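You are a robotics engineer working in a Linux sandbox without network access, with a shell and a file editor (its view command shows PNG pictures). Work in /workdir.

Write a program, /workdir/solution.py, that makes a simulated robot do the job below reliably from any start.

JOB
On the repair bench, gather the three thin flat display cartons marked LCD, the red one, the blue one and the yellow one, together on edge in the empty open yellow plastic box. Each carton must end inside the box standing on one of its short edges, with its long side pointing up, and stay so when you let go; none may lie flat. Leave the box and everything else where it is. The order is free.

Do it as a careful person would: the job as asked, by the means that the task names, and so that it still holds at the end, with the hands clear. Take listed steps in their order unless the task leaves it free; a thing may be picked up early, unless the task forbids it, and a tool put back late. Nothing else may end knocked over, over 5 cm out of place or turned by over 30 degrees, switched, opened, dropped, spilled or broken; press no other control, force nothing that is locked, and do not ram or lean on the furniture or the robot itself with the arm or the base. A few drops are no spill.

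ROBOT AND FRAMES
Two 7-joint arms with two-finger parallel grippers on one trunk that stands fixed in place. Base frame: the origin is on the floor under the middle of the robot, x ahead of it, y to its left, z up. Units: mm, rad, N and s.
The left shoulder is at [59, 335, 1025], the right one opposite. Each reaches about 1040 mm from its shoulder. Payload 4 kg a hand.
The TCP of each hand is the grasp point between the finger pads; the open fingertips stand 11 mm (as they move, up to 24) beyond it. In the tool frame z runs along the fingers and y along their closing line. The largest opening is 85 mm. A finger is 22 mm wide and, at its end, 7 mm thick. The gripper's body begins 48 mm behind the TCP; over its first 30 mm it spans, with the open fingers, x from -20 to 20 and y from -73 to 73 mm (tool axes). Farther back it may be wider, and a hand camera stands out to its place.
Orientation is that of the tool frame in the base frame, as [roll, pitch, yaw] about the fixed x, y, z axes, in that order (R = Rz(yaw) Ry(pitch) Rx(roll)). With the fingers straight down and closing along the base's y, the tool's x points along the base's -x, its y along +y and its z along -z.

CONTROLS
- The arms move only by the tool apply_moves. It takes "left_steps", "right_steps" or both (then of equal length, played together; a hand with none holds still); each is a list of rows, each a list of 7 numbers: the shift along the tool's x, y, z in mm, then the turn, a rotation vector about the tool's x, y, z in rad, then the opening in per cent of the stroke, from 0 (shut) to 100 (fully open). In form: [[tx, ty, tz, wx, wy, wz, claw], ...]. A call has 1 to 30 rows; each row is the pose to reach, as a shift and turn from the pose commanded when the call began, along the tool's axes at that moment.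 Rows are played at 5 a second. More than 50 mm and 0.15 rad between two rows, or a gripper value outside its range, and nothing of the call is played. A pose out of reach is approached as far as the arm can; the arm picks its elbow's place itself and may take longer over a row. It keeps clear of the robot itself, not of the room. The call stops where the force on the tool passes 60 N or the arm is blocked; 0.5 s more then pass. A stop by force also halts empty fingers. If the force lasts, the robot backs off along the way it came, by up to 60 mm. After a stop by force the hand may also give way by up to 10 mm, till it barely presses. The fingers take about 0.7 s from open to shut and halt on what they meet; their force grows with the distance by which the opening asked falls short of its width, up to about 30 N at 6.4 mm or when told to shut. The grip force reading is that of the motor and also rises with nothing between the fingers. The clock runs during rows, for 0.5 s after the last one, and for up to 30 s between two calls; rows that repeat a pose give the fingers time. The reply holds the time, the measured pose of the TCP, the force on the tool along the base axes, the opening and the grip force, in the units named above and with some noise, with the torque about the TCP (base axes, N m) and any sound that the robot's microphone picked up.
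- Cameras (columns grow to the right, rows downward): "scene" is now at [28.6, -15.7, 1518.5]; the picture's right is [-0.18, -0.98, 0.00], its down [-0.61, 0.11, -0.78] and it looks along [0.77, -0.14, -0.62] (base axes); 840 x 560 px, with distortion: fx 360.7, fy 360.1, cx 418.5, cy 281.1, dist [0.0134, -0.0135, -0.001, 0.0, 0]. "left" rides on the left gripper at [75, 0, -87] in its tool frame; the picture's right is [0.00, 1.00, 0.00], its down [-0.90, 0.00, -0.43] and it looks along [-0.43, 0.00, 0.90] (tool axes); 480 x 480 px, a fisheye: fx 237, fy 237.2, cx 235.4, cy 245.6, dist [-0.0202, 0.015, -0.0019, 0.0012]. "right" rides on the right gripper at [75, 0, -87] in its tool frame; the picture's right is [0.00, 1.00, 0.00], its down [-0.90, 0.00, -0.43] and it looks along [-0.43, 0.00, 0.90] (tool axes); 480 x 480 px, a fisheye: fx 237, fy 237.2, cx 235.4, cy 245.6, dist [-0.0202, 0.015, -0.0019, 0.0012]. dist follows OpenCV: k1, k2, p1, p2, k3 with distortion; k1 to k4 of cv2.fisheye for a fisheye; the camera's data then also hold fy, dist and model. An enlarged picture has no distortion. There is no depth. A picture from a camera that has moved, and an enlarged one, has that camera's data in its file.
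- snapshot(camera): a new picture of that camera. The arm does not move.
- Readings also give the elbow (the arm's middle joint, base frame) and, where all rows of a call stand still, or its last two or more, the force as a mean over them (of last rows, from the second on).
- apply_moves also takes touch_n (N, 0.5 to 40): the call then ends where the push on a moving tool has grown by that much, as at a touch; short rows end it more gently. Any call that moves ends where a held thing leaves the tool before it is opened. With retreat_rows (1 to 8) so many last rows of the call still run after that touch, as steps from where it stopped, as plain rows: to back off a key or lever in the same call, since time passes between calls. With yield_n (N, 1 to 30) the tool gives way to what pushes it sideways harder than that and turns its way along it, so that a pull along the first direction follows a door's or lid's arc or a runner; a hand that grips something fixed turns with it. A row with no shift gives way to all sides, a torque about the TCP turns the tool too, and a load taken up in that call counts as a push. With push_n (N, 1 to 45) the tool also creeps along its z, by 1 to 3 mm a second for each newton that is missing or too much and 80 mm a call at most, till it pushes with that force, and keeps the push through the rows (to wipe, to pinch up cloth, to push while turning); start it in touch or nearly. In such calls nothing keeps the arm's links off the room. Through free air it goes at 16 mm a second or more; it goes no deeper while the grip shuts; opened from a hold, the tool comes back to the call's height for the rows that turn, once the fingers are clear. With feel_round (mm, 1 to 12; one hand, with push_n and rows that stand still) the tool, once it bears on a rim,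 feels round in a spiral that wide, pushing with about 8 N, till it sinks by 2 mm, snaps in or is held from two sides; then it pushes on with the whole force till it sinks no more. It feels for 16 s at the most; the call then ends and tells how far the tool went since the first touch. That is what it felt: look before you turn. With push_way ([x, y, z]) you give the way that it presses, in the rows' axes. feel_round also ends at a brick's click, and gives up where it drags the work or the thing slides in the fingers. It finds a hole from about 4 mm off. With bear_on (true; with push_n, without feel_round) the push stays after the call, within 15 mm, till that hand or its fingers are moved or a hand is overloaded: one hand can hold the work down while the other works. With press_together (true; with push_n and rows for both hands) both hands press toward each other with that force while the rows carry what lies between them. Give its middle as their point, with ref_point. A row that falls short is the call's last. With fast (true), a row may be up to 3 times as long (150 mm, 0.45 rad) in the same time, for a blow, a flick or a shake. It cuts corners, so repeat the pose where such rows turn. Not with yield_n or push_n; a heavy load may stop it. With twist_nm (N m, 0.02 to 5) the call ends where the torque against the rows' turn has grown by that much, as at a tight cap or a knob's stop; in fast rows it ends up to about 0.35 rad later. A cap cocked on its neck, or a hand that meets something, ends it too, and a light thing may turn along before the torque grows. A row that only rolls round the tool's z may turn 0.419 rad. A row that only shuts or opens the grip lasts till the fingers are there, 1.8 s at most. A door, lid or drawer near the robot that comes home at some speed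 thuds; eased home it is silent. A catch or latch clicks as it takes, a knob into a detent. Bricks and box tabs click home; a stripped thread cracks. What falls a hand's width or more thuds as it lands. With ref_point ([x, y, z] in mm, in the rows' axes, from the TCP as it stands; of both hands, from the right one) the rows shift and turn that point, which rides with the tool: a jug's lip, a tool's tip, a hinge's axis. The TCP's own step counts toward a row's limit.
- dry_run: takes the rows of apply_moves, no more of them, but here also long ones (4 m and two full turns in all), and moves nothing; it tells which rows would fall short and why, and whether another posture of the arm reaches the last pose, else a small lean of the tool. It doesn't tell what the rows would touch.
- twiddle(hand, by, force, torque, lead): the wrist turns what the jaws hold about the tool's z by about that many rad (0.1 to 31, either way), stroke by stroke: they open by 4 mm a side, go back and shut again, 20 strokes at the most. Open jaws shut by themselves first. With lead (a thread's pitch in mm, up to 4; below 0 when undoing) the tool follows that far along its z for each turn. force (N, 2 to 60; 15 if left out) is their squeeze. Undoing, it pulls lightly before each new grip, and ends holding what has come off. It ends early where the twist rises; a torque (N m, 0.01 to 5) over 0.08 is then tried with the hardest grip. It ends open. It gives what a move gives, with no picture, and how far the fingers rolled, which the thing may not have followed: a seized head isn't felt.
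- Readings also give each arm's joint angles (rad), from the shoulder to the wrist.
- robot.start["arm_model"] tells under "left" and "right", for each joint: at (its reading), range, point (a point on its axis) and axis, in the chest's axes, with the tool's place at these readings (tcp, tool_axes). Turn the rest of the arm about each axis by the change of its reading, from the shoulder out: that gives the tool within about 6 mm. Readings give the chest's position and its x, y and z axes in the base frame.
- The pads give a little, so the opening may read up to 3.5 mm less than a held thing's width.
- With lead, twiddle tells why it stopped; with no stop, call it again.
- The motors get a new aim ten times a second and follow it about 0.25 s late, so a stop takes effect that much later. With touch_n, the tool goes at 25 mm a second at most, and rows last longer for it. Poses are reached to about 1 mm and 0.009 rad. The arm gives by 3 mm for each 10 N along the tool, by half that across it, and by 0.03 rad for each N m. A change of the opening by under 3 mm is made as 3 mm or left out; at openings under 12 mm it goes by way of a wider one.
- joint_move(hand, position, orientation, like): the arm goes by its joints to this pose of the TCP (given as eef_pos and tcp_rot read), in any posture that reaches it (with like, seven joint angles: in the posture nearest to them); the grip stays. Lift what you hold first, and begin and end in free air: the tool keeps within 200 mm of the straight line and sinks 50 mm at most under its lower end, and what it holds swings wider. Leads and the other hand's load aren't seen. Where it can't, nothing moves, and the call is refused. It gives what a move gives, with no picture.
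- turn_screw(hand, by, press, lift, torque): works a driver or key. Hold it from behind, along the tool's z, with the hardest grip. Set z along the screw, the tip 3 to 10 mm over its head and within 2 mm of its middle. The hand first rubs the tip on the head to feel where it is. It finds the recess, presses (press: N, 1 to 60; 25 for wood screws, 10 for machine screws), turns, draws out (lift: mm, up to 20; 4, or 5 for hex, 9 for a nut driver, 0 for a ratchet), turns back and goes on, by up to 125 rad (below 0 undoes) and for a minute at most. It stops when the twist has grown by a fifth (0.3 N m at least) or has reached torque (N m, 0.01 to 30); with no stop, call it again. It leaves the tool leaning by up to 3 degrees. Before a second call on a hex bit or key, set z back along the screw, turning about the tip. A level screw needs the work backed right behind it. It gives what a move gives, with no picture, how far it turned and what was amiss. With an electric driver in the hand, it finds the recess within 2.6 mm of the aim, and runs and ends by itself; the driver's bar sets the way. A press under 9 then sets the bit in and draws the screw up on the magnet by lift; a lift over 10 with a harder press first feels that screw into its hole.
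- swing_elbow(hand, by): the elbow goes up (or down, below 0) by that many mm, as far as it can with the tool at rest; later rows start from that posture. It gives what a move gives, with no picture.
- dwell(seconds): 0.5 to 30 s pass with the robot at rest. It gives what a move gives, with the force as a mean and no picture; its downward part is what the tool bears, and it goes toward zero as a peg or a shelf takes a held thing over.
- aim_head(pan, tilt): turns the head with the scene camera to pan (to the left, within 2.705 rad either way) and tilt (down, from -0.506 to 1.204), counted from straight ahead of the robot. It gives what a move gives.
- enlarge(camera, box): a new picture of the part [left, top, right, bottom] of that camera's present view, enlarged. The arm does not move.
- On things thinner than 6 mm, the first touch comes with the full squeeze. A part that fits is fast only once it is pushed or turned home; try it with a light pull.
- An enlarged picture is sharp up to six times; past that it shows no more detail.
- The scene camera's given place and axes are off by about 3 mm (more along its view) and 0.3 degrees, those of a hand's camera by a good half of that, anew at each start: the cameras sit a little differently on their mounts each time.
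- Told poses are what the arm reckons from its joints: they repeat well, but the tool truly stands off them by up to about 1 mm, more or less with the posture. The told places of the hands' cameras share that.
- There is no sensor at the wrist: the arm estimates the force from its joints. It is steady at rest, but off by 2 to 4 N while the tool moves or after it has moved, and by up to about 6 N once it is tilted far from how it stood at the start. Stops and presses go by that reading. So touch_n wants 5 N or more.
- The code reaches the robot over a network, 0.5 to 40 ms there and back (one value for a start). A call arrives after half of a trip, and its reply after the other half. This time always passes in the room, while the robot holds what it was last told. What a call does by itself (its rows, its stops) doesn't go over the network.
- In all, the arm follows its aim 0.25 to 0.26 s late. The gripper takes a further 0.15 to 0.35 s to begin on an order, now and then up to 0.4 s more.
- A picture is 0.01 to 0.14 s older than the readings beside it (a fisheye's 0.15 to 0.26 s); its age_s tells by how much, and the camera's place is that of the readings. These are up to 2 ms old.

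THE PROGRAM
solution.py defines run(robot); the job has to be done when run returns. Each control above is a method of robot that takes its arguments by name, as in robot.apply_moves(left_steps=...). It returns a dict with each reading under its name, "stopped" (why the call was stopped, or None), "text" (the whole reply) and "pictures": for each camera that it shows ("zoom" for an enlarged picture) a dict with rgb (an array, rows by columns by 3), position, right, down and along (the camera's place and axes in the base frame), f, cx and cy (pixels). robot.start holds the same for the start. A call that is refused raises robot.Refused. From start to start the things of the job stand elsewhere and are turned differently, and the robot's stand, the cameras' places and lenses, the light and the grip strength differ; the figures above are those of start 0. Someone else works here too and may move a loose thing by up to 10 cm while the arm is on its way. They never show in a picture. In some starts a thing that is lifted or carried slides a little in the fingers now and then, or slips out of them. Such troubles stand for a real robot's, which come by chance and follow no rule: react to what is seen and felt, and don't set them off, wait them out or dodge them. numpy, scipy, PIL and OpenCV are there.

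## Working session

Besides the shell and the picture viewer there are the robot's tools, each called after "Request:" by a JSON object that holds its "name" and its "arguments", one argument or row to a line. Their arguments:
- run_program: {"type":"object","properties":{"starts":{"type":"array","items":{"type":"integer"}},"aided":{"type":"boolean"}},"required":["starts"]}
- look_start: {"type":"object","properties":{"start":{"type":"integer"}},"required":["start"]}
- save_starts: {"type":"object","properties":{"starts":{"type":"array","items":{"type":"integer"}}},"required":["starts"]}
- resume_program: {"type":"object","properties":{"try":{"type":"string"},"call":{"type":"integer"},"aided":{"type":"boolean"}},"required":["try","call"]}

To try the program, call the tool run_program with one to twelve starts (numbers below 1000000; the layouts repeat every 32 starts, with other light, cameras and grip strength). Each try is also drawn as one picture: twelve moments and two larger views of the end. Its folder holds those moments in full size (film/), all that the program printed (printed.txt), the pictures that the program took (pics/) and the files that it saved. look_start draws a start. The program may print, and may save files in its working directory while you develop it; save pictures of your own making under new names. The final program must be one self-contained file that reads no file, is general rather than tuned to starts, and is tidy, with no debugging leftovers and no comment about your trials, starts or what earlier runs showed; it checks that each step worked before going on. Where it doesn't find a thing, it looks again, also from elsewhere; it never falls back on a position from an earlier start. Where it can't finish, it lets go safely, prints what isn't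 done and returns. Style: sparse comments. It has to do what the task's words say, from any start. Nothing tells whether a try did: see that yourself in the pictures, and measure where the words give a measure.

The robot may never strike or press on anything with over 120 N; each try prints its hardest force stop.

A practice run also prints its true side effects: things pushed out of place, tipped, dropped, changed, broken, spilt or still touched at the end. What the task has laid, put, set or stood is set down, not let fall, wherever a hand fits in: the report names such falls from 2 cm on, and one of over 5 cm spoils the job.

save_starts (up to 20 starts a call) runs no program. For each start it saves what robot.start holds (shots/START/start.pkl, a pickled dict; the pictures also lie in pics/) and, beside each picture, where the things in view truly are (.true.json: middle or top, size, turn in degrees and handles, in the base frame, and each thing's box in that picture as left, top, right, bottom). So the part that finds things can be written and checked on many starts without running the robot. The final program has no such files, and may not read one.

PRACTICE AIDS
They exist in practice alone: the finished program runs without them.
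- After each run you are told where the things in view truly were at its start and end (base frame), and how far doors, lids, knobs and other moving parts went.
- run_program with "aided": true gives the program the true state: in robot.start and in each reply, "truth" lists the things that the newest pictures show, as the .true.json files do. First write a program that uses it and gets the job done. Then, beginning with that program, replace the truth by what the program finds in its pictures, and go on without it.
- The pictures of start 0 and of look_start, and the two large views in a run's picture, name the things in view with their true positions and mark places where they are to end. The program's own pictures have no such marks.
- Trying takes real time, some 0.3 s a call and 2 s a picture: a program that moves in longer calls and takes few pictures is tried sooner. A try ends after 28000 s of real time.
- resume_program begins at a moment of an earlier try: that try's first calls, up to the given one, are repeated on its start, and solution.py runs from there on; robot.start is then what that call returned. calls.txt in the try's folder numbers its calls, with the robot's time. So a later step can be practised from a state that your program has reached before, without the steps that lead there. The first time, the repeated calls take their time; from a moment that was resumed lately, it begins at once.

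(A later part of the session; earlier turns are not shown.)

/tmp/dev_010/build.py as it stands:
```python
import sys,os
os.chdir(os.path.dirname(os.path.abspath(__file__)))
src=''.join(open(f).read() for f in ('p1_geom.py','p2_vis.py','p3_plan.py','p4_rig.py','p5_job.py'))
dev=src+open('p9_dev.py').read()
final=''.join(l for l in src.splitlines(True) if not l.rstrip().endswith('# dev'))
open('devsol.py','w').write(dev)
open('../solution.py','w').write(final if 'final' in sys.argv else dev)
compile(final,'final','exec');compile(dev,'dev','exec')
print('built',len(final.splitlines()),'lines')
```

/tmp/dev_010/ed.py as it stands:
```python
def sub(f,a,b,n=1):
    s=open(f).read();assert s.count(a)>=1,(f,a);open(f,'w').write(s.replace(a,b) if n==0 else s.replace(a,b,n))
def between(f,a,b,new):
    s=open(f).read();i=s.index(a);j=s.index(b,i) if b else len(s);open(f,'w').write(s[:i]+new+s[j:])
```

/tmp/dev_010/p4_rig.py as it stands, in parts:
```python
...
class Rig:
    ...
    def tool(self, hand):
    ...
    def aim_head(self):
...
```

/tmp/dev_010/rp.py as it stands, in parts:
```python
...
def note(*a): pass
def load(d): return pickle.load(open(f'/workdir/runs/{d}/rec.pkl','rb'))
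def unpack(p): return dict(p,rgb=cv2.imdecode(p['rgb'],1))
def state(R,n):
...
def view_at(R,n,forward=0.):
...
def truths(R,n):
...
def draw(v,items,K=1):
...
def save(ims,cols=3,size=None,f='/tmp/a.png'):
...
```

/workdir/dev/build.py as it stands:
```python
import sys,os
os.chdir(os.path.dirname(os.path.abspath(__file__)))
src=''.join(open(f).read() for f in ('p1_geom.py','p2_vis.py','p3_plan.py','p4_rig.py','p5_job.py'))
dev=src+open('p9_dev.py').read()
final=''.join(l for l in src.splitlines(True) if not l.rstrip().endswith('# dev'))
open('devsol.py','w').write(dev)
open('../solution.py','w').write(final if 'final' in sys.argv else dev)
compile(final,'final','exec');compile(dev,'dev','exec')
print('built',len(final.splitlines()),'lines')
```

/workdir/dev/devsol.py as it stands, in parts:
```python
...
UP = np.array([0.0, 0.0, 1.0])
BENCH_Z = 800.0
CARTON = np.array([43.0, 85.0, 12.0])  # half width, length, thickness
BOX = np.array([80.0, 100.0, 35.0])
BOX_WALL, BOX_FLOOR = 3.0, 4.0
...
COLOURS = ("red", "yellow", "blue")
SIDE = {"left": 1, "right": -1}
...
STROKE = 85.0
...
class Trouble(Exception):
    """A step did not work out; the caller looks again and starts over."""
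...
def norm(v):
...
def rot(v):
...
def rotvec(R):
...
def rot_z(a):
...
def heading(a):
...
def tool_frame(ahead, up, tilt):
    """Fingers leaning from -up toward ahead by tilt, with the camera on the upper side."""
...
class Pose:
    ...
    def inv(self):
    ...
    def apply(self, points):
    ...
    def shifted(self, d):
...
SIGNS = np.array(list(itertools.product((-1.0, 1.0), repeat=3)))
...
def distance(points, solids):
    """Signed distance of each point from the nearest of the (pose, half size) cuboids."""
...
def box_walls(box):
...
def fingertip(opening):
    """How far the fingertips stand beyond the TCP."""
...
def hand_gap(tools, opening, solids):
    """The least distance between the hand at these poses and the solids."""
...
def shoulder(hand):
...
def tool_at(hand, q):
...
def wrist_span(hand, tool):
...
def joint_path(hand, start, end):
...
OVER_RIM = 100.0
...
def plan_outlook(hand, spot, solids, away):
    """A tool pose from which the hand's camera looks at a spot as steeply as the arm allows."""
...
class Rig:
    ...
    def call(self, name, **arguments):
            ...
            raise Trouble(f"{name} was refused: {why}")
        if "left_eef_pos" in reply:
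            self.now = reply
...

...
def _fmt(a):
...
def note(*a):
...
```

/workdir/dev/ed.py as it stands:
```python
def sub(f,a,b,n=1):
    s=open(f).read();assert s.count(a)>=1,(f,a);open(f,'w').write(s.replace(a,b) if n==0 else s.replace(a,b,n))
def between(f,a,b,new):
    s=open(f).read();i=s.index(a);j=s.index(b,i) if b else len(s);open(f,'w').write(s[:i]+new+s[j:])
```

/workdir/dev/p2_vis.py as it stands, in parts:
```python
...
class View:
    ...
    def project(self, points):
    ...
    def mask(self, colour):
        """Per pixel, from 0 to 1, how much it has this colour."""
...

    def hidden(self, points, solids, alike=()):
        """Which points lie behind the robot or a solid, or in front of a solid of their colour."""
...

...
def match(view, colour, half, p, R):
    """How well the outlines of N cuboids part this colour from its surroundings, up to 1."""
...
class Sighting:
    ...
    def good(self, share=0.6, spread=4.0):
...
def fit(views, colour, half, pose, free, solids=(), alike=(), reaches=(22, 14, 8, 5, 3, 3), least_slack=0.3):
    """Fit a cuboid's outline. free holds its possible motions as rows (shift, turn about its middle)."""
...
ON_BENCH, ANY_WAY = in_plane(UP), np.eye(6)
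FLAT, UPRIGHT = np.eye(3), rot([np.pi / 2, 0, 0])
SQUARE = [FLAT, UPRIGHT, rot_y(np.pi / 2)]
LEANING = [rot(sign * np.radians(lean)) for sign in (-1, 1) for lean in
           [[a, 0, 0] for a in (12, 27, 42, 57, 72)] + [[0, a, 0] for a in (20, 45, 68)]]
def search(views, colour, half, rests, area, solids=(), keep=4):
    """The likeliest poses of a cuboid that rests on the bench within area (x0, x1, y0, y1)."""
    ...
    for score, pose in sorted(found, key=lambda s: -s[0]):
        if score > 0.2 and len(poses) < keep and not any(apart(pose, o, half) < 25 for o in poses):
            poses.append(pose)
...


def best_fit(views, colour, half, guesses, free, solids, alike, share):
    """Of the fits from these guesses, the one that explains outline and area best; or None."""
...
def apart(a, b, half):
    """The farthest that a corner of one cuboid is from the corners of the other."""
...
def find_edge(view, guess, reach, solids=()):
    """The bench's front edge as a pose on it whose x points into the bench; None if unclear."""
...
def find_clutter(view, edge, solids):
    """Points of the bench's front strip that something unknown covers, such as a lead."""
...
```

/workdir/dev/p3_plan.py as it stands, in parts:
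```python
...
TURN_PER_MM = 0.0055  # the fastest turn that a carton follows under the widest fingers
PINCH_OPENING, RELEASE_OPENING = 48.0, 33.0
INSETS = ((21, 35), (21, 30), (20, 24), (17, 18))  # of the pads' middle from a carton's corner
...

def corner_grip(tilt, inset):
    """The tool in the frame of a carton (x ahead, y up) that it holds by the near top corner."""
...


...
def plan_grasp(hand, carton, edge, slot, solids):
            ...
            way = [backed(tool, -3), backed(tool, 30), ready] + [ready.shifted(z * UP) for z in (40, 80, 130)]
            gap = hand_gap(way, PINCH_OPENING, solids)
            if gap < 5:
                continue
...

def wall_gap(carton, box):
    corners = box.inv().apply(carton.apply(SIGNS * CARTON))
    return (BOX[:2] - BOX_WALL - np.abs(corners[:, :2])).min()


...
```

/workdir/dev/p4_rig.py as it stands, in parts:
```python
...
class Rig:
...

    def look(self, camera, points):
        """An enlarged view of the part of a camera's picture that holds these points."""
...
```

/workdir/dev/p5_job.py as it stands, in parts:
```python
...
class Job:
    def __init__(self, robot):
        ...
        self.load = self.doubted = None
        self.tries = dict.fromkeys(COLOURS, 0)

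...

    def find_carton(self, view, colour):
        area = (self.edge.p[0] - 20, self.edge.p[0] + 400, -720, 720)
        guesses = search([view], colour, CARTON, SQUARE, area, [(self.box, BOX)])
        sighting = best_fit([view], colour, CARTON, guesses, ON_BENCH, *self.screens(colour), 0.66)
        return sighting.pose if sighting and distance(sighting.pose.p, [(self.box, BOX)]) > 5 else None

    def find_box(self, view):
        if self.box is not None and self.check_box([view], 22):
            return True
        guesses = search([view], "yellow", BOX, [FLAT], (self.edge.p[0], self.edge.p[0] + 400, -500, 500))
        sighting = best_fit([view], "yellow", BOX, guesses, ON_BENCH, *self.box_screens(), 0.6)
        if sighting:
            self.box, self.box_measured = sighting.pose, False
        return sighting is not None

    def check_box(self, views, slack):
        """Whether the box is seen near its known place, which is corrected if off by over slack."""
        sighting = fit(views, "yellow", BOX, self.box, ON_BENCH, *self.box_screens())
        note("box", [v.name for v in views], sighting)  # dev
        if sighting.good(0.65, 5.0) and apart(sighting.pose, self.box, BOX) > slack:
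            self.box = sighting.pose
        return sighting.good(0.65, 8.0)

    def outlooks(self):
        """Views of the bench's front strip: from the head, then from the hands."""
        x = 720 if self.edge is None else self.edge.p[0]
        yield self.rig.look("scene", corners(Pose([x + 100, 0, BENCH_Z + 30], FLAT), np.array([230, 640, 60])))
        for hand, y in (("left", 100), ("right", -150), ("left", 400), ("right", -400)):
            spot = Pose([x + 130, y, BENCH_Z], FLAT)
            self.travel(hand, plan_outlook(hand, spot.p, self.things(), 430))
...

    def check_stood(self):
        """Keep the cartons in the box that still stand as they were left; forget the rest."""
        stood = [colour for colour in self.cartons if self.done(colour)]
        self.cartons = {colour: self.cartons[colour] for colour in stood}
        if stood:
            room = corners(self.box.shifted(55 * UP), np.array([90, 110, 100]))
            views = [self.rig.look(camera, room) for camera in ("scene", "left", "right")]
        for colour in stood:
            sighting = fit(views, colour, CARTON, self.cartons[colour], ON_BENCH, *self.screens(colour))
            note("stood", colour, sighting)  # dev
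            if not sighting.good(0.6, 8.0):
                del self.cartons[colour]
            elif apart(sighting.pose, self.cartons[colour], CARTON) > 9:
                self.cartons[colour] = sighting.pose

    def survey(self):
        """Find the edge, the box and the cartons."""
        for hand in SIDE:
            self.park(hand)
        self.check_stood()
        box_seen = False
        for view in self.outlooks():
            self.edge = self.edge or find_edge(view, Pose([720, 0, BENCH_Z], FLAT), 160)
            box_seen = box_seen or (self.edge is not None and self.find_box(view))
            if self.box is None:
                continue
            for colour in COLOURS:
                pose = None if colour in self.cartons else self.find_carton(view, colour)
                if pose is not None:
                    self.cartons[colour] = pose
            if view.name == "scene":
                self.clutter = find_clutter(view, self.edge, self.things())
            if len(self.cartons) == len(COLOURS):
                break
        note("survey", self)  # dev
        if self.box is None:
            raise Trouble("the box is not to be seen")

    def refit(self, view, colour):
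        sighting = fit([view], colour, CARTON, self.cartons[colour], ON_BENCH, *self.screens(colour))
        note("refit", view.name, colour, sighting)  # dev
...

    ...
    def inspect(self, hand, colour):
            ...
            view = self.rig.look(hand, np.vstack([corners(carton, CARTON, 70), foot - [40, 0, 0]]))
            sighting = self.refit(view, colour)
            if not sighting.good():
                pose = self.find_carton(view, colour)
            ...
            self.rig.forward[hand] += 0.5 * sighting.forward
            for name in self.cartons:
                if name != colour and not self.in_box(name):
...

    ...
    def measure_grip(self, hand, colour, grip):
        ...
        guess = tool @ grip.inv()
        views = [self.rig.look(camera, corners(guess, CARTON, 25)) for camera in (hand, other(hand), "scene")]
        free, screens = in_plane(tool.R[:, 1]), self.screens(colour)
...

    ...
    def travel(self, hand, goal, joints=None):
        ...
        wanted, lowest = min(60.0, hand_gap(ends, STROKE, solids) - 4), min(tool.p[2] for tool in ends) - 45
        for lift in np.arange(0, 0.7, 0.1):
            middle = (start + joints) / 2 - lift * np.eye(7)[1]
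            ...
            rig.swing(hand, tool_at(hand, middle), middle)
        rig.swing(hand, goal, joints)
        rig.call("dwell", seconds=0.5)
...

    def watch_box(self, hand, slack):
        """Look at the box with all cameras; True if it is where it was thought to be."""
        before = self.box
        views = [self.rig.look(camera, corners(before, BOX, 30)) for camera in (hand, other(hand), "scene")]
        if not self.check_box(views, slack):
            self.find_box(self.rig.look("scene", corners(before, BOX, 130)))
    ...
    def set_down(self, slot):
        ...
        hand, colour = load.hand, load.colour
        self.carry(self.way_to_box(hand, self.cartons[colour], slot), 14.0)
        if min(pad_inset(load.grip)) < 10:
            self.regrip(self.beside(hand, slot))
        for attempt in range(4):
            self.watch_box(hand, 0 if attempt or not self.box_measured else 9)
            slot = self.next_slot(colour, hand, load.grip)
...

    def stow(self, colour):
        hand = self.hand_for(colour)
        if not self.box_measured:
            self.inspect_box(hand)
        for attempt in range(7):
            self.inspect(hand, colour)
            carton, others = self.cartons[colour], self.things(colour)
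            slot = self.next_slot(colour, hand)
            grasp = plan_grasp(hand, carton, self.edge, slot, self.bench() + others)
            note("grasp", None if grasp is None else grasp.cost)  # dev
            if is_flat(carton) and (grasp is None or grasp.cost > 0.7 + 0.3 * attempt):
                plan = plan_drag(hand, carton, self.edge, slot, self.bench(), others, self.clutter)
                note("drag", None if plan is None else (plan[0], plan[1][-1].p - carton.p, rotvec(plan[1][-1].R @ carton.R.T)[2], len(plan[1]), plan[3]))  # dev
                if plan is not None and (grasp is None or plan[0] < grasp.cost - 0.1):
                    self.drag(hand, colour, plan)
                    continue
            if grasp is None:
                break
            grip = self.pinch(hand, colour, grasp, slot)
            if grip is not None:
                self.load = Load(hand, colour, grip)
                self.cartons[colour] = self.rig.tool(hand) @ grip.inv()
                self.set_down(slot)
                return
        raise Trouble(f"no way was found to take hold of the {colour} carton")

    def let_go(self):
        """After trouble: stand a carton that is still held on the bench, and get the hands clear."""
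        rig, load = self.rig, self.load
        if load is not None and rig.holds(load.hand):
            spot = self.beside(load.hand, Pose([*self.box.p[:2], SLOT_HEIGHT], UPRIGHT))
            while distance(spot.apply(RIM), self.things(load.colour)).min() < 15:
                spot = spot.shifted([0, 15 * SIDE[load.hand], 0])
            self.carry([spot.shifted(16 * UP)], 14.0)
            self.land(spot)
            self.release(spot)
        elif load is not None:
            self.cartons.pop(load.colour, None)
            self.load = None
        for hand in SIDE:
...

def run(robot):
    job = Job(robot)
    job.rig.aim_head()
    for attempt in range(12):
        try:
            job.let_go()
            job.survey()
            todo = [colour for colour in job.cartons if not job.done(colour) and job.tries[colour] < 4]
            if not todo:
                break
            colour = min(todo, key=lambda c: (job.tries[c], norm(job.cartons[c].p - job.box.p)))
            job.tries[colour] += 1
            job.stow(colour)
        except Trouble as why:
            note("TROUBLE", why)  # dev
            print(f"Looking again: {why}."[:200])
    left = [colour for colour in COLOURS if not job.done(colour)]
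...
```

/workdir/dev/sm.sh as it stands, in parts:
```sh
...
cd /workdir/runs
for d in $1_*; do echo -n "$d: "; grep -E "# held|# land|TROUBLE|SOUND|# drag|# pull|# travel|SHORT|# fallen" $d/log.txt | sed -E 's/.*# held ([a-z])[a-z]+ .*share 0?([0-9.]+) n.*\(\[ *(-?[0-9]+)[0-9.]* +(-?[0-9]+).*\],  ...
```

```bash
cd /workdir/dev; cp -r /workdir/dev /tmp/dev_011; python3 - <<'E'
from ed import *
f='p2_vis.py'
sub(f,'''    def hidden(self''','''    def blank(self, colour, pose, half):
        """Take a solid of the same colour out of the mask."""
        hull = cv2.convexHull(np.rint(self.project(pose.apply(SIGNS * (half + 1)))).astype(np.int32))
        cv2.fillConvexPoly(self.mask(colour), hull, 0.0)

    def hidden(self''')
f='p3_plan.py'
sub(f,'''def corner_grip(''','''def is_square(pose):
    return np.abs(pose.R[2]).max() > 0.99999


def top_face(pose):
    """Which of a carton's axes points up most, and its upward direction."""
    k = int(np.abs(pose.R[2]).argmax())
    return k, pose.R[:, k] * np.sign(pose.R[2, k])


def settled(pose, box):
    """A carton's pose set square on the bench or the box's floor, if it is nearly so."""
    k, normal = top_face(pose)
    height = BENCH_Z + CARTON[k] + BOX_FLOOR * over_box(pose.p, box)
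    if normal[2] < 0.998 or abs(pose.p[2] - height) > 8:
        return pose
    return Pose([*pose.p[:2], height], rot(np.cross(normal, UP)) @ pose.R)


def over_box(point, box):
    return distance(np.r_[point[:2], box.p[2]], [(box, BOX)]) < 0


def corner_grip(''')
sub(f,'''def wall_gap(carton, box):
    corners = box.inv().apply(carton.apply(SIGNS * CARTON))
    return (BOX[:2] - BOX_WALL - np.abs(corners[:, :2])).min()
''','''def plan_pull(hand, carton, edge, box, others):
    """Like plan_drag, but a short pull for a carton that is far off, propped up or on a long edge."""
    k, normal = top_face(carton)
    if k == 1 or normal[2] < 0.7 or over_box(carton.p, box):
        return None
    face = np.maximum(CARTON - 24, 0) * (np.arange(3) != k)
    offsets = np.unique(np.array(list(itertools.product(np.linspace(-1, 1, 5), repeat=3))) * face, axis=0)
    start = distance(carton.apply(RIM), others).min()
    options = []
    for way in map(heading, np.arange(16) * np.pi / 8):
        path = [carton.shifted(s * way) for s in range(0, 71, 7)]
        gaps = distance(np.array([pose.apply(RIM) for pose in path[1:]]), others).min(1)
        depth = edge.inv().apply(path[-1].p)[0]
        if depth < 60 or gaps.min() < min(start - 1, 5) or (k == 0 and abs(way @ carton.R[:, 2]) < 0.9):
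            continue
        cost = 0.012 * abs(depth - 100) + 0.004 * abs(path[-1].p[1] - 280 * SIDE[hand]) - 0.03 * min(gaps[-1], 40)
        for offset in offsets @ carton.R.T:
            lever = 0.02 * abs(np.cross(offset, way)[2]) + 0.01 * abs(offset @ way - 10) + 0.04 * offset[2]
            options.append((cost + lever, path, carton.p + CARTON[k] * normal + offset))
    for cost, path, tip in sorted(options, key=lambda option: option[0]):
        toward = tip - shoulder(hand)
        for tilt, swing in itertools.product(np.radians((25, 35, 45, 55, 62)), (0, -0.5, 0.5)):
            R = tool_frame(heading(np.arctan2(toward[1], toward[0]) + swing), UP, tilt)
            press = carton.inv() @ Pose(tip - R @ [-11, 0, fingertip(PULL_OPENING)], R)
            tools = [(pose @ press).shifted(z * UP) for pose in path[::5] for z in (0, 60)]
            if max(wrist_span(hand, t) for t in tools) < 712 and hand_gap(tools, PULL_OPENING, others) > 5:
                return cost, path, press, PULL_OPENING
    return None
''')
sub(f,"PINCH_OPENING, RELEASE_OPENING = 48.0, 33.0","PINCH_OPENING, RELEASE_OPENING, PULL_OPENING = 48.0, 33.0, 14.0")
sub(f,'''            gap = hand_gap(way, PINCH_OPENING, solids)
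''','''            gap = min(hand_gap(way, PINCH_OPENING, solids), hand_gap(way[2:], PINCH_OPENING, [(carton, CARTON)]) + 3)
''')
f='p4_rig.py'
sub(f,'''    def look(self''','''    def look_all(self, points):
        return [self.look(camera, points) for camera in ("scene", "left", "right")]

    def look(self''')
f='p5_job.py'
sub(f,"        self.tries = dict","        self.lifted, self.unseen = set(), set()\n        self.tries = dict")
between(f,"    def find_carton(","    def find_box(",'''    def find_carton(self, view, colour):
        area = (self.edge.p[0] - 20, self.edge.p[0] + 400, -720, 720)
        guesses = search([view], colour, CARTON, SQUARE, area, [(self.box, BOX)])
        sighting = best_fit([view], colour, CARTON, guesses, ON_BENCH, *self.screens(colour), 0.66)
        return sighting.pose if sighting and not over_box(sighting.pose.p, self.box) else None

    def find_fallen(self, view, colour):
        """Find a carton in any attitude, also in or on the box, with the help of all cameras."""
        views, walls = [view], box_walls(self.box)
        area = (self.edge.p[0] - 20, self.edge.p[0] + 400, -720, 720)
        for keep in (3, 10):
            for each in views if colour == "yellow" else ():
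                each.blank(colour, self.box, BOX)
            guesses = search(views, colour, CARTON, SQUARE + LEANING, area, walls, keep)
            if not guesses:
                return None
            if len(views) == 1:
                points = np.vstack([corners(pose, CARTON, 25) for pose in guesses])
                area, views = np.column_stack([points.min(0), points.max(0)]).ravel(), self.rig.look_all(points)
        return self.fit_fallen(views, colour, guesses)

    def fit_fallen(self, views, colour, guesses):
        sighting = best_fit(views, colour, CARTON, guesses, ANY_WAY, *self.screens(colour), 0.6)
        note("fallen", colour, sighting)  # dev
        if sighting is None or corners(sighting.pose, CARTON)[:, 2].min() < BENCH_Z - 8:
            return None
        return settled(sighting.pose, self.box)

''')
between(f,"    def check_stood(","    def refit(",'''    def check_stood(self):
        """Forget all cartons but those seen to stand in the box; returns the ones missed there."""
        self.cartons = {colour: pose for colour, pose in self.cartons.items() if self.done(colour)}
        missed = {}
        if self.cartons:
            views = self.rig.look_all(corners(self.box.shifted(55 * UP), np.array([90, 110, 100])))
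        for colour, pose in list(self.cartons.items()):
            sighting = fit(views, colour, CARTON, pose, ON_BENCH, *self.screens(colour))
            note("stood", colour, sighting)  # dev
            if not sighting.good(0.65, 8.0):
                missed[colour] = self.cartons.pop(colour)
            elif apart(sighting.pose, pose, CARTON) > 9:
                self.cartons[colour] = sighting.pose
        return missed

    def survey(self):
        """Find the edge, the box and the cartons."""
        for hand in SIDE:
            self.park(hand)
        if self.rig.head is None:
            self.rig.aim_head()
        missed, box_seen = self.check_stood(), False
        for view in self.outlooks():
            self.edge = self.edge or find_edge(view, Pose([720, 0, BENCH_Z], FLAT), 160)
            box_seen = box_seen or (self.edge is not None and self.find_box(view))
            if self.box is None:
                continue
            for colour in COLOURS:
                ways = (self.find_carton, self.find_fallen)
                for find in ways[::-1] if colour in self.lifted else ways:
                    pose = None if colour in self.cartons else find(view, colour)
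                    if pose is not None:
                        self.cartons[colour] = pose
            if view.name == "scene":
                self.clutter = find_clutter(view, self.edge, self.things())
            if len(self.cartons) == len(COLOURS):
                break
        self.unseen = set(missed) - set(self.cartons)
        self.cartons.update({colour: missed[colour] for colour in self.unseen})  # may be merely hidden
        note("survey", self)  # dev
        if self.box is None:
            raise Trouble("the box is not to be seen")

''')
between(f,"            sighting = self.refit(view, colour)\n            if not sighting.good():","            for name in self.cartons:",'''            if is_square(carton):
                sighting = self.refit(view, colour)
                pose = sighting.pose if sighting.good() else None
                self.rig.forward[hand] += 0.5 * sighting.forward * sighting.good()
            else:
                pose = self.fit_fallen(self.rig.look_all(corners(carton, CARTON, 30)), colour, [carton])
            self.cartons[colour] = pose or self.find_carton(view, colour) or self.find_fallen(view, colour)
            if self.cartons[colour] is None:
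                del self.cartons[colour]
                raise Trouble(f"the {colour} carton is no longer where it was")
            if pose is None:
                continue
''')
sub(f,"views = [self.rig.look(camera, corners(guess, CARTON, 25)) for camera in (hand, other(hand), \"scene\")]","views = self.rig.look_all(corners(guess, CARTON, 25))")
sub(f,'''    def watch_box(self, hand, slack):''','''    def watch_box(self, slack):''')
sub(f,'''        views = [self.rig.look(camera, corners(before, BOX, 30)) for camera in (hand, other(hand), "scene")]
        if not self.check_box(views, slack):''','''        if not self.check_box(self.rig.look_all(corners(before, BOX, 30)), slack):''')
sub(f,"self.watch_box(hand, ","self.watch_box(",0)
sub(f,'''        self.carry(self.way_to_box(hand, self.cartons[colour], slot), 14.0)
        if min(pad_inset(load.grip)) < 10:
            self.regrip(self.beside(hand, slot))
''','''        if not over_box(self.cartons[colour].p, self.box):
            self.carry(self.way_to_box(hand, self.cartons[colour], slot), 14.0)
            if min(pad_inset(load.grip)) < 10:
                self.regrip(self.beside(hand, slot))
''')
between(f,"        for lift in np.arange(0, 0.7, 0.1):","        rig.swing(hand, goal, joints)",'''
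        def safety(middle):
            way = joint_path(hand, start, middle) + joint_path(hand, middle, joints)
            return min(hand_gap(way, STROKE, solids), wanted), min(lowest, *(tool.p[2] for tool in way))

        middles = [(start + joints) / 2 - lift * np.eye(7)[1] for lift in np.arange(0, 0.65, 0.1)]
        middle = max(middles, key=safety)
        note("travel", safety(middle), wanted, lowest) if safety(middle)[0] < wanted else 0  # dev
        if middle is not middles[0]:
            rig.swing(hand, tool_at(hand, middle), middle)
''')
between(f,"    def stow(","    def let_go(",'''    def stow(self, colour):
        hand = self.hand_for(colour)
        if self.tries[colour] % 2 and abs(self.cartons[colour].p[1]) < 150:
            hand = other(hand)
        self.tries[colour] += 1
        if not self.box_measured:
            self.inspect_box(hand)
        for attempt in range(8):
            self.inspect(hand, colour)
            if self.done(colour):
                return
            carton, others = self.cartons[colour], self.things(colour)
            slot = self.next_slot(colour, hand)
            grasp = plan_grasp(hand, carton, self.edge, slot, self.bench() + others)
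            note("grasp", None if grasp is None else grasp.cost)  # dev
            plan = None
            if is_square(carton) and is_flat(carton) and (grasp is None or grasp.cost > 0.7 + 0.3 * attempt):
                plan = plan_drag(hand, carton, self.edge, slot, self.bench(), others, self.clutter)
                note("drag", None if plan is None else (plan[0], plan[1][-1].p - carton.p, rotvec(plan[1][-1].R @ carton.R.T)[2], len(plan[1]), plan[3]))  # dev
            if grasp is None and plan is None:
                plan = plan_pull(hand, carton, self.edge, self.box, others)
                note("pull", None if plan is None else (plan[0], plan[1][-1].p - carton.p, plan[2].p))  # dev
            if plan is not None and (grasp is None or plan[0] < grasp.cost - 0.1):
                self.drag(hand, colour, plan)
                continue
            if grasp is None:
                break
            grip = self.pinch(hand, colour, grasp, slot)
            if grip is not None:
                self.load = Load(hand, colour, grip)
                self.lifted.add(colour)
                self.cartons[colour] = self.rig.tool(hand) @ grip.inv()
                self.set_down(slot)
                return
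        raise Trouble(f"no way was found to take hold of the {colour} carton")

''')
between(f,"def run(robot):",None,'''def run(robot):
    job = Job(robot)
    for rounds_left in range(14, 0, -1):
        try:
            job.let_go()
            job.survey()
            todo = [colour for colour in job.cartons if not job.done(colour) and job.tries[colour] < 5]
            if not todo or rounds_left <= 2:
                break
            job.stow(min(todo, key=lambda c: (job.tries[c], norm(job.cartons[c].p - job.box.p))))
        except Trouble as why:
            note("TROUBLE", why)  # dev
            print(f"Looking again: {why}.")
    left = [colour for colour in COLOURS if not job.done(colour) or colour in job.unseen]
    print(f"Not seen standing in the box: {', '.join(left)}." if left else "All three cartons stand in the box.")
''')
E
python3 build.py; grep -h "# stood" ../runs/011_*/log.txt | sed -E 's/.*stood ([a-z]+).*share ([0-9.]+) n ([0-9]+) spread ([0-9.]+).*/\2 \1 \3 \4/' | sort -n | head -8
```

```text
built 1428 lines
0.61 red 98 4.4
0.64 red 115 4.4
0.66 red 104 4.5
0.68 red 110 4.5
0.71 red 144 4.2
0.73 red 130 4.2
0.74 red 134 4.5
0.75 red 150 4.2
```

```bash
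cd /workdir/dev; python3 build.py; grep -c "def find_fallen" p5_job.py; cat > /tmp/v3.py <<'E'
exec(open('/workdir/dev/rp.py').read())
import re,os
ims=[]
for d in sorted(os.listdir('/workdir/runs')):
    if not d.startswith('011'): continue
    L=open(f'/workdir/runs/{d}/log.txt').read().split('\n');n=0
    for l in L:
        m=re.match(r'(\d+) ',l)
        if m:n=int(m.group(1))
        m=re.match(r'   # stood red .*share 0\.(\d+)',l)
        if m and int(m.group(1))<65:
            print(d,n,l);R=load(d);box,cs=truths(R,n-2)
            for j in (n-2,n-1,n):
                v,_=view_at(R,j);ims+=[draw(v,[(c,CARTON,(0,255,0)) for c in cs]),np.repeat((v.mask('red')*255).astype(np.uint8)[...,None],3,2)]
save(ims,6,300)
E
python3 /tmp/v3.py
```

```text
built 1428 lines
1
011_start15 138    # stood red [[835.7 -86.5 889. ] yaw -10.8 up1 tilt 0.0 share 0.64 n 115 spread 4.4 fwd -0.2]
011_start15 217    # stood red [[835.1 -85.7 889. ] yaw -10.6 up1 tilt 0.0 share 0.61 n 98 spread 4.4 fwd -0.1]
```

View /tmp/a.png

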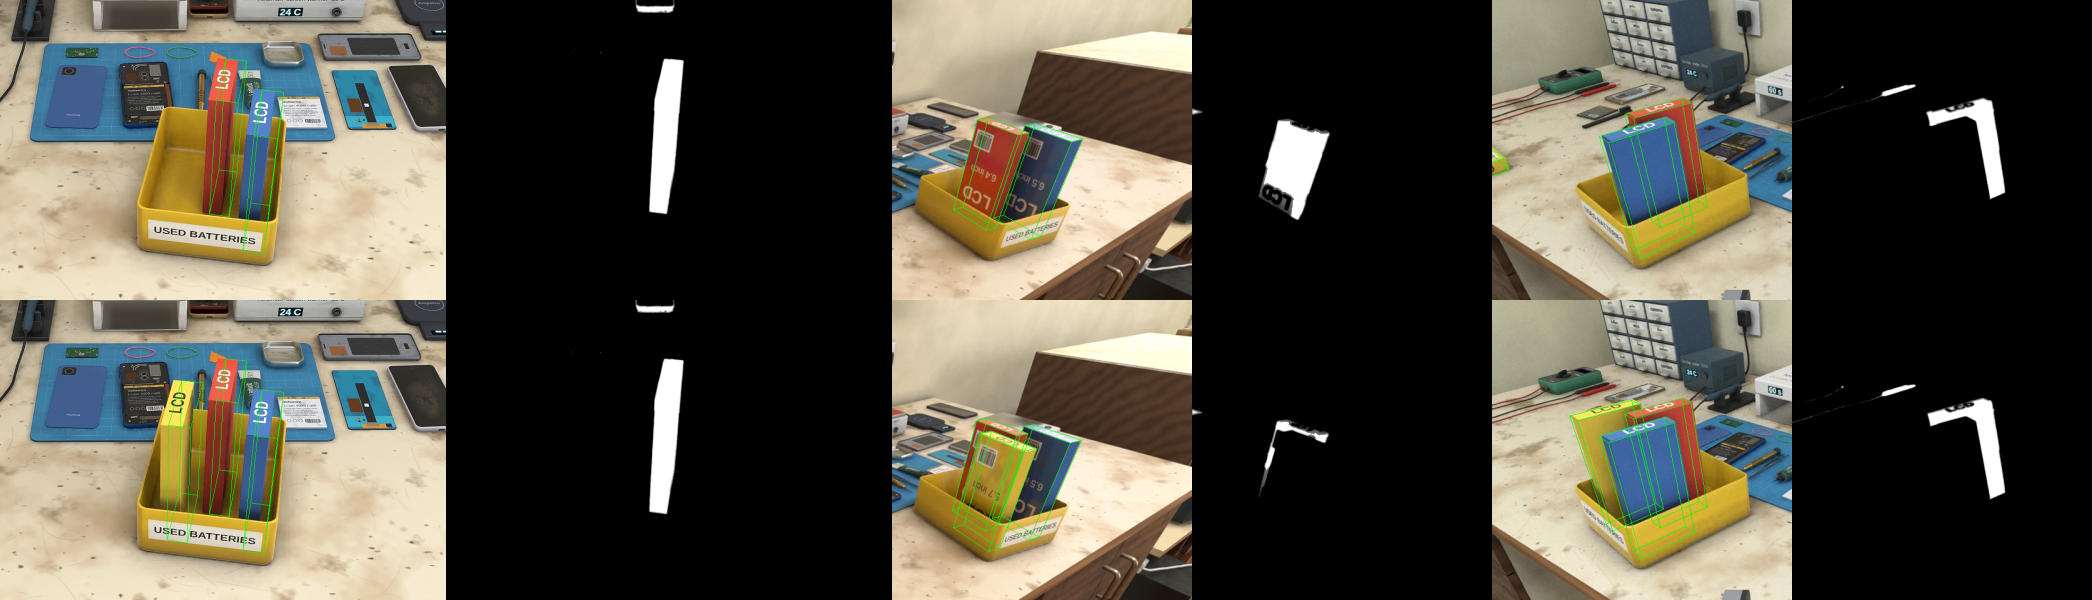

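```bash
cd /workdir/dev; python3 - <<'E'
from ed import *
f='p5_job.py'
sub(f,'''            if not sighting.good(0.65, 8.0):
                missed[colour] = self.cartons.pop(colour)
            elif apart(sighting.pose, pose, CARTON) > 9:
                self.cartons[colour] = sighting.pose
''','''            moved = apart(sighting.pose, pose, CARTON) > 10
            if not sighting.good(0.75 if moved else 0.5, 8.0):
                missed[colour] = self.cartons.pop(colour)
            elif moved:
                self.cartons[colour] = sighting.pose
''')
E
cat > /tmp/v4.py <<'E'
exec(open('/workdir/dev/rp.py').read())
import re,os
from multiprocessing import Pool
def one(d):
    out=[]
    R=load(d);L=open(f'/workdir/runs/{d}/log.txt').read().split('\n');n=0;st={}
    for l in L:
        m=re.match(r'(\d+) ',l)
        if m:n=int(m.group(1))
        m=re.match(r'   # stood (\w+) \[\[ *(\S+) +(\S+)',l)
        if m: st.setdefault(n,{})[m.group(1)]=np.array([float(m.group(2)),float(m.group(3))])
    n=max(st);box,cs=truths(R,n-2)
    box=box or next(b for b in (truths(R,j)[0] for j in range(n,0,-1) if isinstance(R[j][2],dict)) if b)
    T={c:min(cs,key=lambda q:norm(q.p[:2]-p)) for c,p in st[n].items()}
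    for known in (1,0):
      for c in T:
        job=Job(types.SimpleNamespace(start=state(R,n)));job.box=box;job.edge=Pose([box.p[0]-120,0,800],FLAT)
        job.cartons={k:v for k,v in T.items() if k!=c and known}
        job.rig.look_all=lambda pts:[view_at(R,j)[0] for j in (n-2,n-1,n)]
        t=time.time();p=job.find_fallen(view_at(R,n+1)[0],c)
        out.append('%s%s'%(c[0],'--' if p is None else '%.0f%s'%(apart(p,T[c],CARTON),'' if is_square(p) else '/')))
    return d+' '+' '.join(out)+' %.1fs'%(time.time()-t)
with Pool(2) as p: print('\n'.join(p.map(one,[d for d in sorted(os.listdir('/workdir/runs')) if d.startswith('011')])))
E
time python3 /tmp/v4.py
```

```text
011_start12 r4 b4 y-- r-- b4 y-- 0.9s
011_start14 r4 b4 y-- r4 b4 y-- 3.0s
011_start15 r5 b6 y4 r-- b6 y4 2.2s
011_start16 r5 b4 y-- r-- b4 y-- 1.8s
011_start17 r2 b2 y-- r2 b2 y-- 1.7s
011_start18 r3 b3 y-- r3 b3 y-- 2.1s
011_start2 r4 b3 y3 r-- b3 y3 3.6s
011_start3 r2 b-- y-- r-- b-- y-- 1.8s
011_start4 r1 b1 y-- r-- b1 y-- 1.4s
011_start5 r2 b6 y-- r-- b6 y-- 2.4s
011_start7 r4 b-- y-- r-- b-- y-- 1.7s
011_start9 r3 b4 y-- r4 b4 y-- 2.8s
real	3m40.355s
user	6m49.663s
sys	0m0.724s
```

```bash
cd /workdir/dev; python3 - <<'E'
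from ed import *
f='p2_vis.py'
between(f,"    def blank(","    def hidden(",'''    def fade(self, colour, pose, half):
        """Let a solid of the same colour count for little in the mask."""
        hull = cv2.convexHull(np.rint(self.project(pose.apply(SIGNS * (half + 1)))).astype(np.int32))
        cv2.fillConvexPoly(self.mask(colour), hull, 0.22)

''')
sub(f,"if score > 0.2 and len(poses)","if score > 0.15 and len(poses)")
f='p5_job.py'
between(f,"    def find_fallen(","    def fit_fallen(",'''    def find_fallen(self, colour):
        """Find a carton in any attitude near where it last was, also in or on the box."""
        x, y, _ = self.last_seen[colour].p
        views = self.rig.look_all(corners(Pose([x, y, BENCH_Z + 85], FLAT), np.array([190, 220, 90])))
        for view in views if colour == "yellow" else ():
            view.fade(colour, self.box, BOX)
        area = (max(x - 160, self.edge.p[0] - 10), x + 160, y - 190, y + 190)
        guesses = search(views, colour, CARTON, SQUARE + LEANING, area, box_walls(self.box), 12)
        return self.fit_fallen(views, colour, guesses)

''')
sub(f,"self.lifted, self.unseen = set(), set()","self.last_seen, self.lifted, self.unseen = {}, set(), set()")
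sub(f,'''        self.cartons = {colour: pose for colour, pose in self.cartons.items() if self.done(colour)}
''','''        self.last_seen.update(self.cartons)
        self.cartons = {colour: pose for colour, pose in self.cartons.items() if self.done(colour)}
''')
between(f,"            for colour in COLOURS:\n                ways","            if view.name == \"scene\":",'''            for colour in 2 * COLOURS:  # twice, since one that is found explains why another is partly hidden
                if colour not in self.cartons:
                    self.find_anew(view, colour)
''')
sub(f,'''    def find_box(self''','''    def find_anew(self, view, colour):
        pose = self.find_fallen(colour) if colour in self.lifted else None
        pose = pose or self.find_carton(view, colour)
        if pose is None and colour in self.last_seen and colour not in self.lifted:
            pose = self.find_fallen(colour)
        if pose is not None:
            self.cartons[colour] = pose

    def find_box(self''')
sub(f,'''            self.cartons[colour] = pose or self.find_carton(view, colour) or self.find_fallen(view, colour)
            if self.cartons[colour] is None:
                del self.cartons[colour]
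                raise Trouble(f"the {colour} carton is no longer where it was")
            if pose is None:
                continue
''','''            found = pose or self.find_carton(view, colour)
            if found is None:
                raise Trouble(f"the {colour} carton is no longer where it was")
            self.cartons[colour] = found
            if pose is None:
                continue
''')
sub(f,'''            self.cartons.pop(load.colour, None)
            self.load = None''','''            self.last_seen[load.colour] = rig.tool(load.hand) @ load.grip.inv()
            del self.cartons[load.colour]
            self.load = None''')
E
sed -i 's/p=job.find_fallen(view_at(R,n+1)\[0\],c)/job.last_seen=dict(T);p=job.find_fallen(c)/' /tmp/v4.py; sed -i "s/if d.startswith('011')\]/if d.startswith('011')][::2]/" /tmp/v4.py; time python3 /tmp/v4.py
```

```text
011_start12 r4 b4 y6 r-- b4 y6 9.6s
011_start15 r5 b6 y6 r-- b6 y4 9.9s
011_start17 r2 b2 y3 r2 b2 y3 11.3s
011_start2 r5 b3 y3 r-- b3 y3 12.0s
011_start4 r1 b0 y2 r-- b0 y2 10.6s
011_start7 r4 b4 y3 r-- b4 y3 9.8s
real	1m45.604s
user	3m20.157s
sys	0m0.369s
```

```bash
cd /workdir/dev; cat > t_sim.py <<'E'
exec(open('/workdir/dev/rp.py').read())
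from multiprocessing import Pool
def layout(rng):
    while True:
        ex=rng.choice([650,700,750]);edge=Pose([ex+rng.normal(0,8),0,800],rot_z(rng.normal(0,.02)))
        box=edge@Pose([rng.uniform(85,165),rng.uniform(-125,10),35],rot_z(rng.uniform(0,np.pi)))
        if edge.inv().apply(corners(box,BOX))[:,0].min()<-3: continue
        cs=[]
        for lo,hi in ((70,250),(-450,-240),(260,460)):
            for _ in range(50):
                c=edge@Pose([rng.uniform(55,215),rng.uniform(lo,hi),12],rot_z(rng.uniform(0,np.pi)))
                if edge.inv().apply(corners(c,CARTON))[:,0].min()>5 and distance(c.apply(RIM),[(box,BOX)]+[(o,CARTON) for o in cs]).min()>20: cs.append(c);break
        if len(cs)<3: continue
        k=rng.integers(3)
        for _ in range(50):
            c=cs[k].shifted(rng.uniform(60,100)*heading(rng.uniform(-2,2)))
            if edge.inv().apply(c.p)[0]>50 and distance(c.apply(RIM),[(box,BOX)]+[(o,CARTON) for j,o in enumerate(cs) if j!=k]).min()>4: cs[k]=c;break
        return edge,box,dict(zip(('red','blue','yellow'),cs))
def one(seed):
    rng=np.random.default_rng(seed);job=Job(types.SimpleNamespace(start={}));job.edge,job.box,job.cartons=layout(rng);job.box_measured=True
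    first=dict(job.cartons);log=[]
    def inspect(hand,c):
        carton=job.cartons[c];foot=job.edge.apply(job.edge.inv().apply(carton.p)*[0,1,0]);plan_outlook(hand,0.6*carton.p+0.4*foot,job.things(),300)
    def drag(hand,c,plan):
        e=plan[1][-1];job.cartons[c]=Pose(e.p+np.r_[rng.normal(0,2.5,2),0]+2*job.edge.R[:,0],rot_z(rng.normal(0,.03))@e.R);log.append('P' if plan[3]==PULL_OPENING else 'D')
    def pinch(hand,c,g,slot):
        log.append('%s%s(%.1f,%d)'%(c[0],hand[0].upper(),g.cost,pad_inset(g.grip)[1]));job.rig.tool=lambda h:g.carton@g.grip;return g.grip
    def set_down(slot):
        l=job.load;s=job.next_slot(l.colour,l.hand,l.grip);job.cartons[l.colour]=s
        o=[(p,CARTON) for c,p in job.cartons.items() if c!=l.colour and job.in_box(c)]
        log.append('g%.0f s%.0f;'%(min(99,hand_gap([s@l.grip],RELEASE_OPENING,o)),wrist_span(l.hand,s.shifted(OVER_RIM*UP)@l.grip)))
    job.inspect,job.drag,job.pinch,job.set_down=inspect,drag,pinch,set_down
    t=time.time()
    for _ in range(12):
        todo=[c for c in job.cartons if not job.done(c) and job.tries[c]<3]
        if not todo:break
        try: job.stow(min(todo,key=lambda c:(job.tries[c],norm(job.cartons[c].p-job.box.p))))
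        except Trouble as w: log.append('T')
    ok=all(job.done(c) for c in COLOURS)
    return '%d %s %s %.0fs'%(seed,'ok' if ok else 'FAIL',' '.join(log),time.time()-t)+('' if ok else ' edge %.0f box %s '%(job.edge.p[0],_fmt(job.box))+' '.join(c+_fmt(p) for c,p in job.cartons.items() if not job.done(c)))
if __name__=='__main__':
    with Pool(2) as p:
        for r in p.imap_unordered(one,range(int(sys.argv[1]),int(sys.argv[2]))): print(r,flush=True)
E
export OMP_NUM_THREADS=1 OPENBLAS_NUM_THREADS=1; timeout 560 python3 t_sim.py 0 130 > /tmp/sim.txt; wc -l /tmp/sim.txt; grep -E "FAIL| T |P " /tmp/sim.txt | cut -c1-260; grep -oE " g-?[0-9]+" /tmp/sim.txt | tr -d ' g' | sort -n | head -20 | tr '\n' ' '; echo; grep -oE " s[0-9]+" /tmp/sim.txt | tr -d ' s' | sort -n | tail -12 | tr '\n' ' '; echo; grep -oE ",[0-9]+\)" /tmp/sim.txt | sort | uniq -c;  grep -oE "(D )+" /tmp/sim.txt | sort | uniq -c
```

```text
119 /tmp/sim.txt
32 ok P D rL(0.5,30) g99 s667; D bR(0.2,35) g20 s604; D yL(0.4,30) g24 s612; 26s
75 ok P D rL(0.5,35) g99 s558; D yL(0.2,35) g17 s609; D bR(1.2,18) g20 s678; 11s
8 9 9 10 10 10 10 10 10 11 11 11 11 11 11 12 12 12 12 12 
684 684 684 684 685 686 686 687 687 687 690 693 
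     16 ,18)
     45 ,24)
    147 ,30)
    149 ,35)
    346 D 
     11 D D 
```

```bash
cd /workdir/dev; cat > p8_drop.py <<'E'


# ---------------------------------------------------------------- dev only: forced drops to practise recovery
_carry = Job.carry
_DROP = {}


def _dropping_carry(self, stops, over, stride=1):
    rig = self.rig
    if not _DROP:
        rng = np.random.default_rng(int(abs(sum(rig.robot.start["left_eef_pos"]) * 1000)))
        _DROP.update(rng=rng, n=0, at=int(rng.integers(3)), kind=rng.choice(KINDS), used=False)
    first = stride == 1
    _DROP["n"] += first
    if _DROP["used"] or _DROP["n"] - 1 != _DROP["at"] or first != (_DROP["kind"] == "A"):
        return _carry(self, stops, over, stride)
    _DROP["used"] = True
    follow = rig.follow

    def cut(hand, poses, **options):
        rig.follow = follow
        part = {"A": _DROP["rng"].uniform(0.55, 1), "B": _DROP["rng"].uniform(0.2, 0.8), "C": 1.0}[_DROP["kind"]]
        k = max(2, int(part * len(poses)))
        note("FORCED", _DROP["kind"], _DROP["at"], part)
        print("forced drop", _DROP["kind"], _DROP["at"], "%.2f" % part)
        follow(hand, poses[:k], **options)
        rig.claw[hand] = 30.0
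        follow(hand, [rig.tool(hand).shifted([0, -8 * SIDE[hand], 0])], shift=2.0)
        rig.claw[hand] = 0.0
        follow(hand, [rig.tool(hand)], hold=4)
        return "forced"

    rig.follow = cut
    return _carry(self, stops, over, stride)


Job.carry = _dropping_carry
E
python3 - <<'E'
from ed import *
sub('build.py',"dev=src+open('p9_dev.py').read()","kinds=[a[5:] for a in sys.argv if a.startswith('drop=')]\ndev=src+(open('p8_drop.py').read().replace('KINDS',repr(list(kinds[0]))) if kinds else '')+open('p9_dev.py').read()")
E
python3 build.py drop=ABBC; sed -i 's/# fallen"/# fallen|FORCED"/; s/s\/ \*# \/\/'"'"'/s\/.*# fallen ([a-z])[a-z]+ .*up([0-9]) tilt ([0-9]+).*share 0?([0-9.]+).*\/F\\1(up\\2,\\3,\\4)\/; s\/ *# \/\/'"'"'/' sm.sh; tail -1 sm.sh | cut -c1-600
```

```text
built 1431 lines
for d in $1_*; do echo -n "$d: "; grep -E "# held|# land|TROUBLE|SOUND|# drag|# pull|# travel|SHORT|# fallen|FORCED" $d/log.txt | sed -E 's/.*# held ([a-z])[a-z]+ .*share 0?([0-9.]+) n.*\(\[ *(-?[0-9]+)[0-9.]* +(-?[0-9]+).*\], ([0-9]+).*/\1\2[\3,\4,\5]/; s/.*# land /L/; s/.*# drag \(.*/D/; s/.*# drag None/Dnone/; s/.*# pull.*/P/; s/.*# travel /T/; s/.*SOUND/S/; s/.*SHORT.*/SHORT/; s/.*# fallen ([a-z])[a-z]+ .*up([0-9]) tilt ([0-9]+).*share 0?([0-9.]+).*/F\1(up\2,\3,\4)/; s/ *# //' | cut -c1-60 | tr '\n' ' ' | cut -c1-900; echo; done
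```

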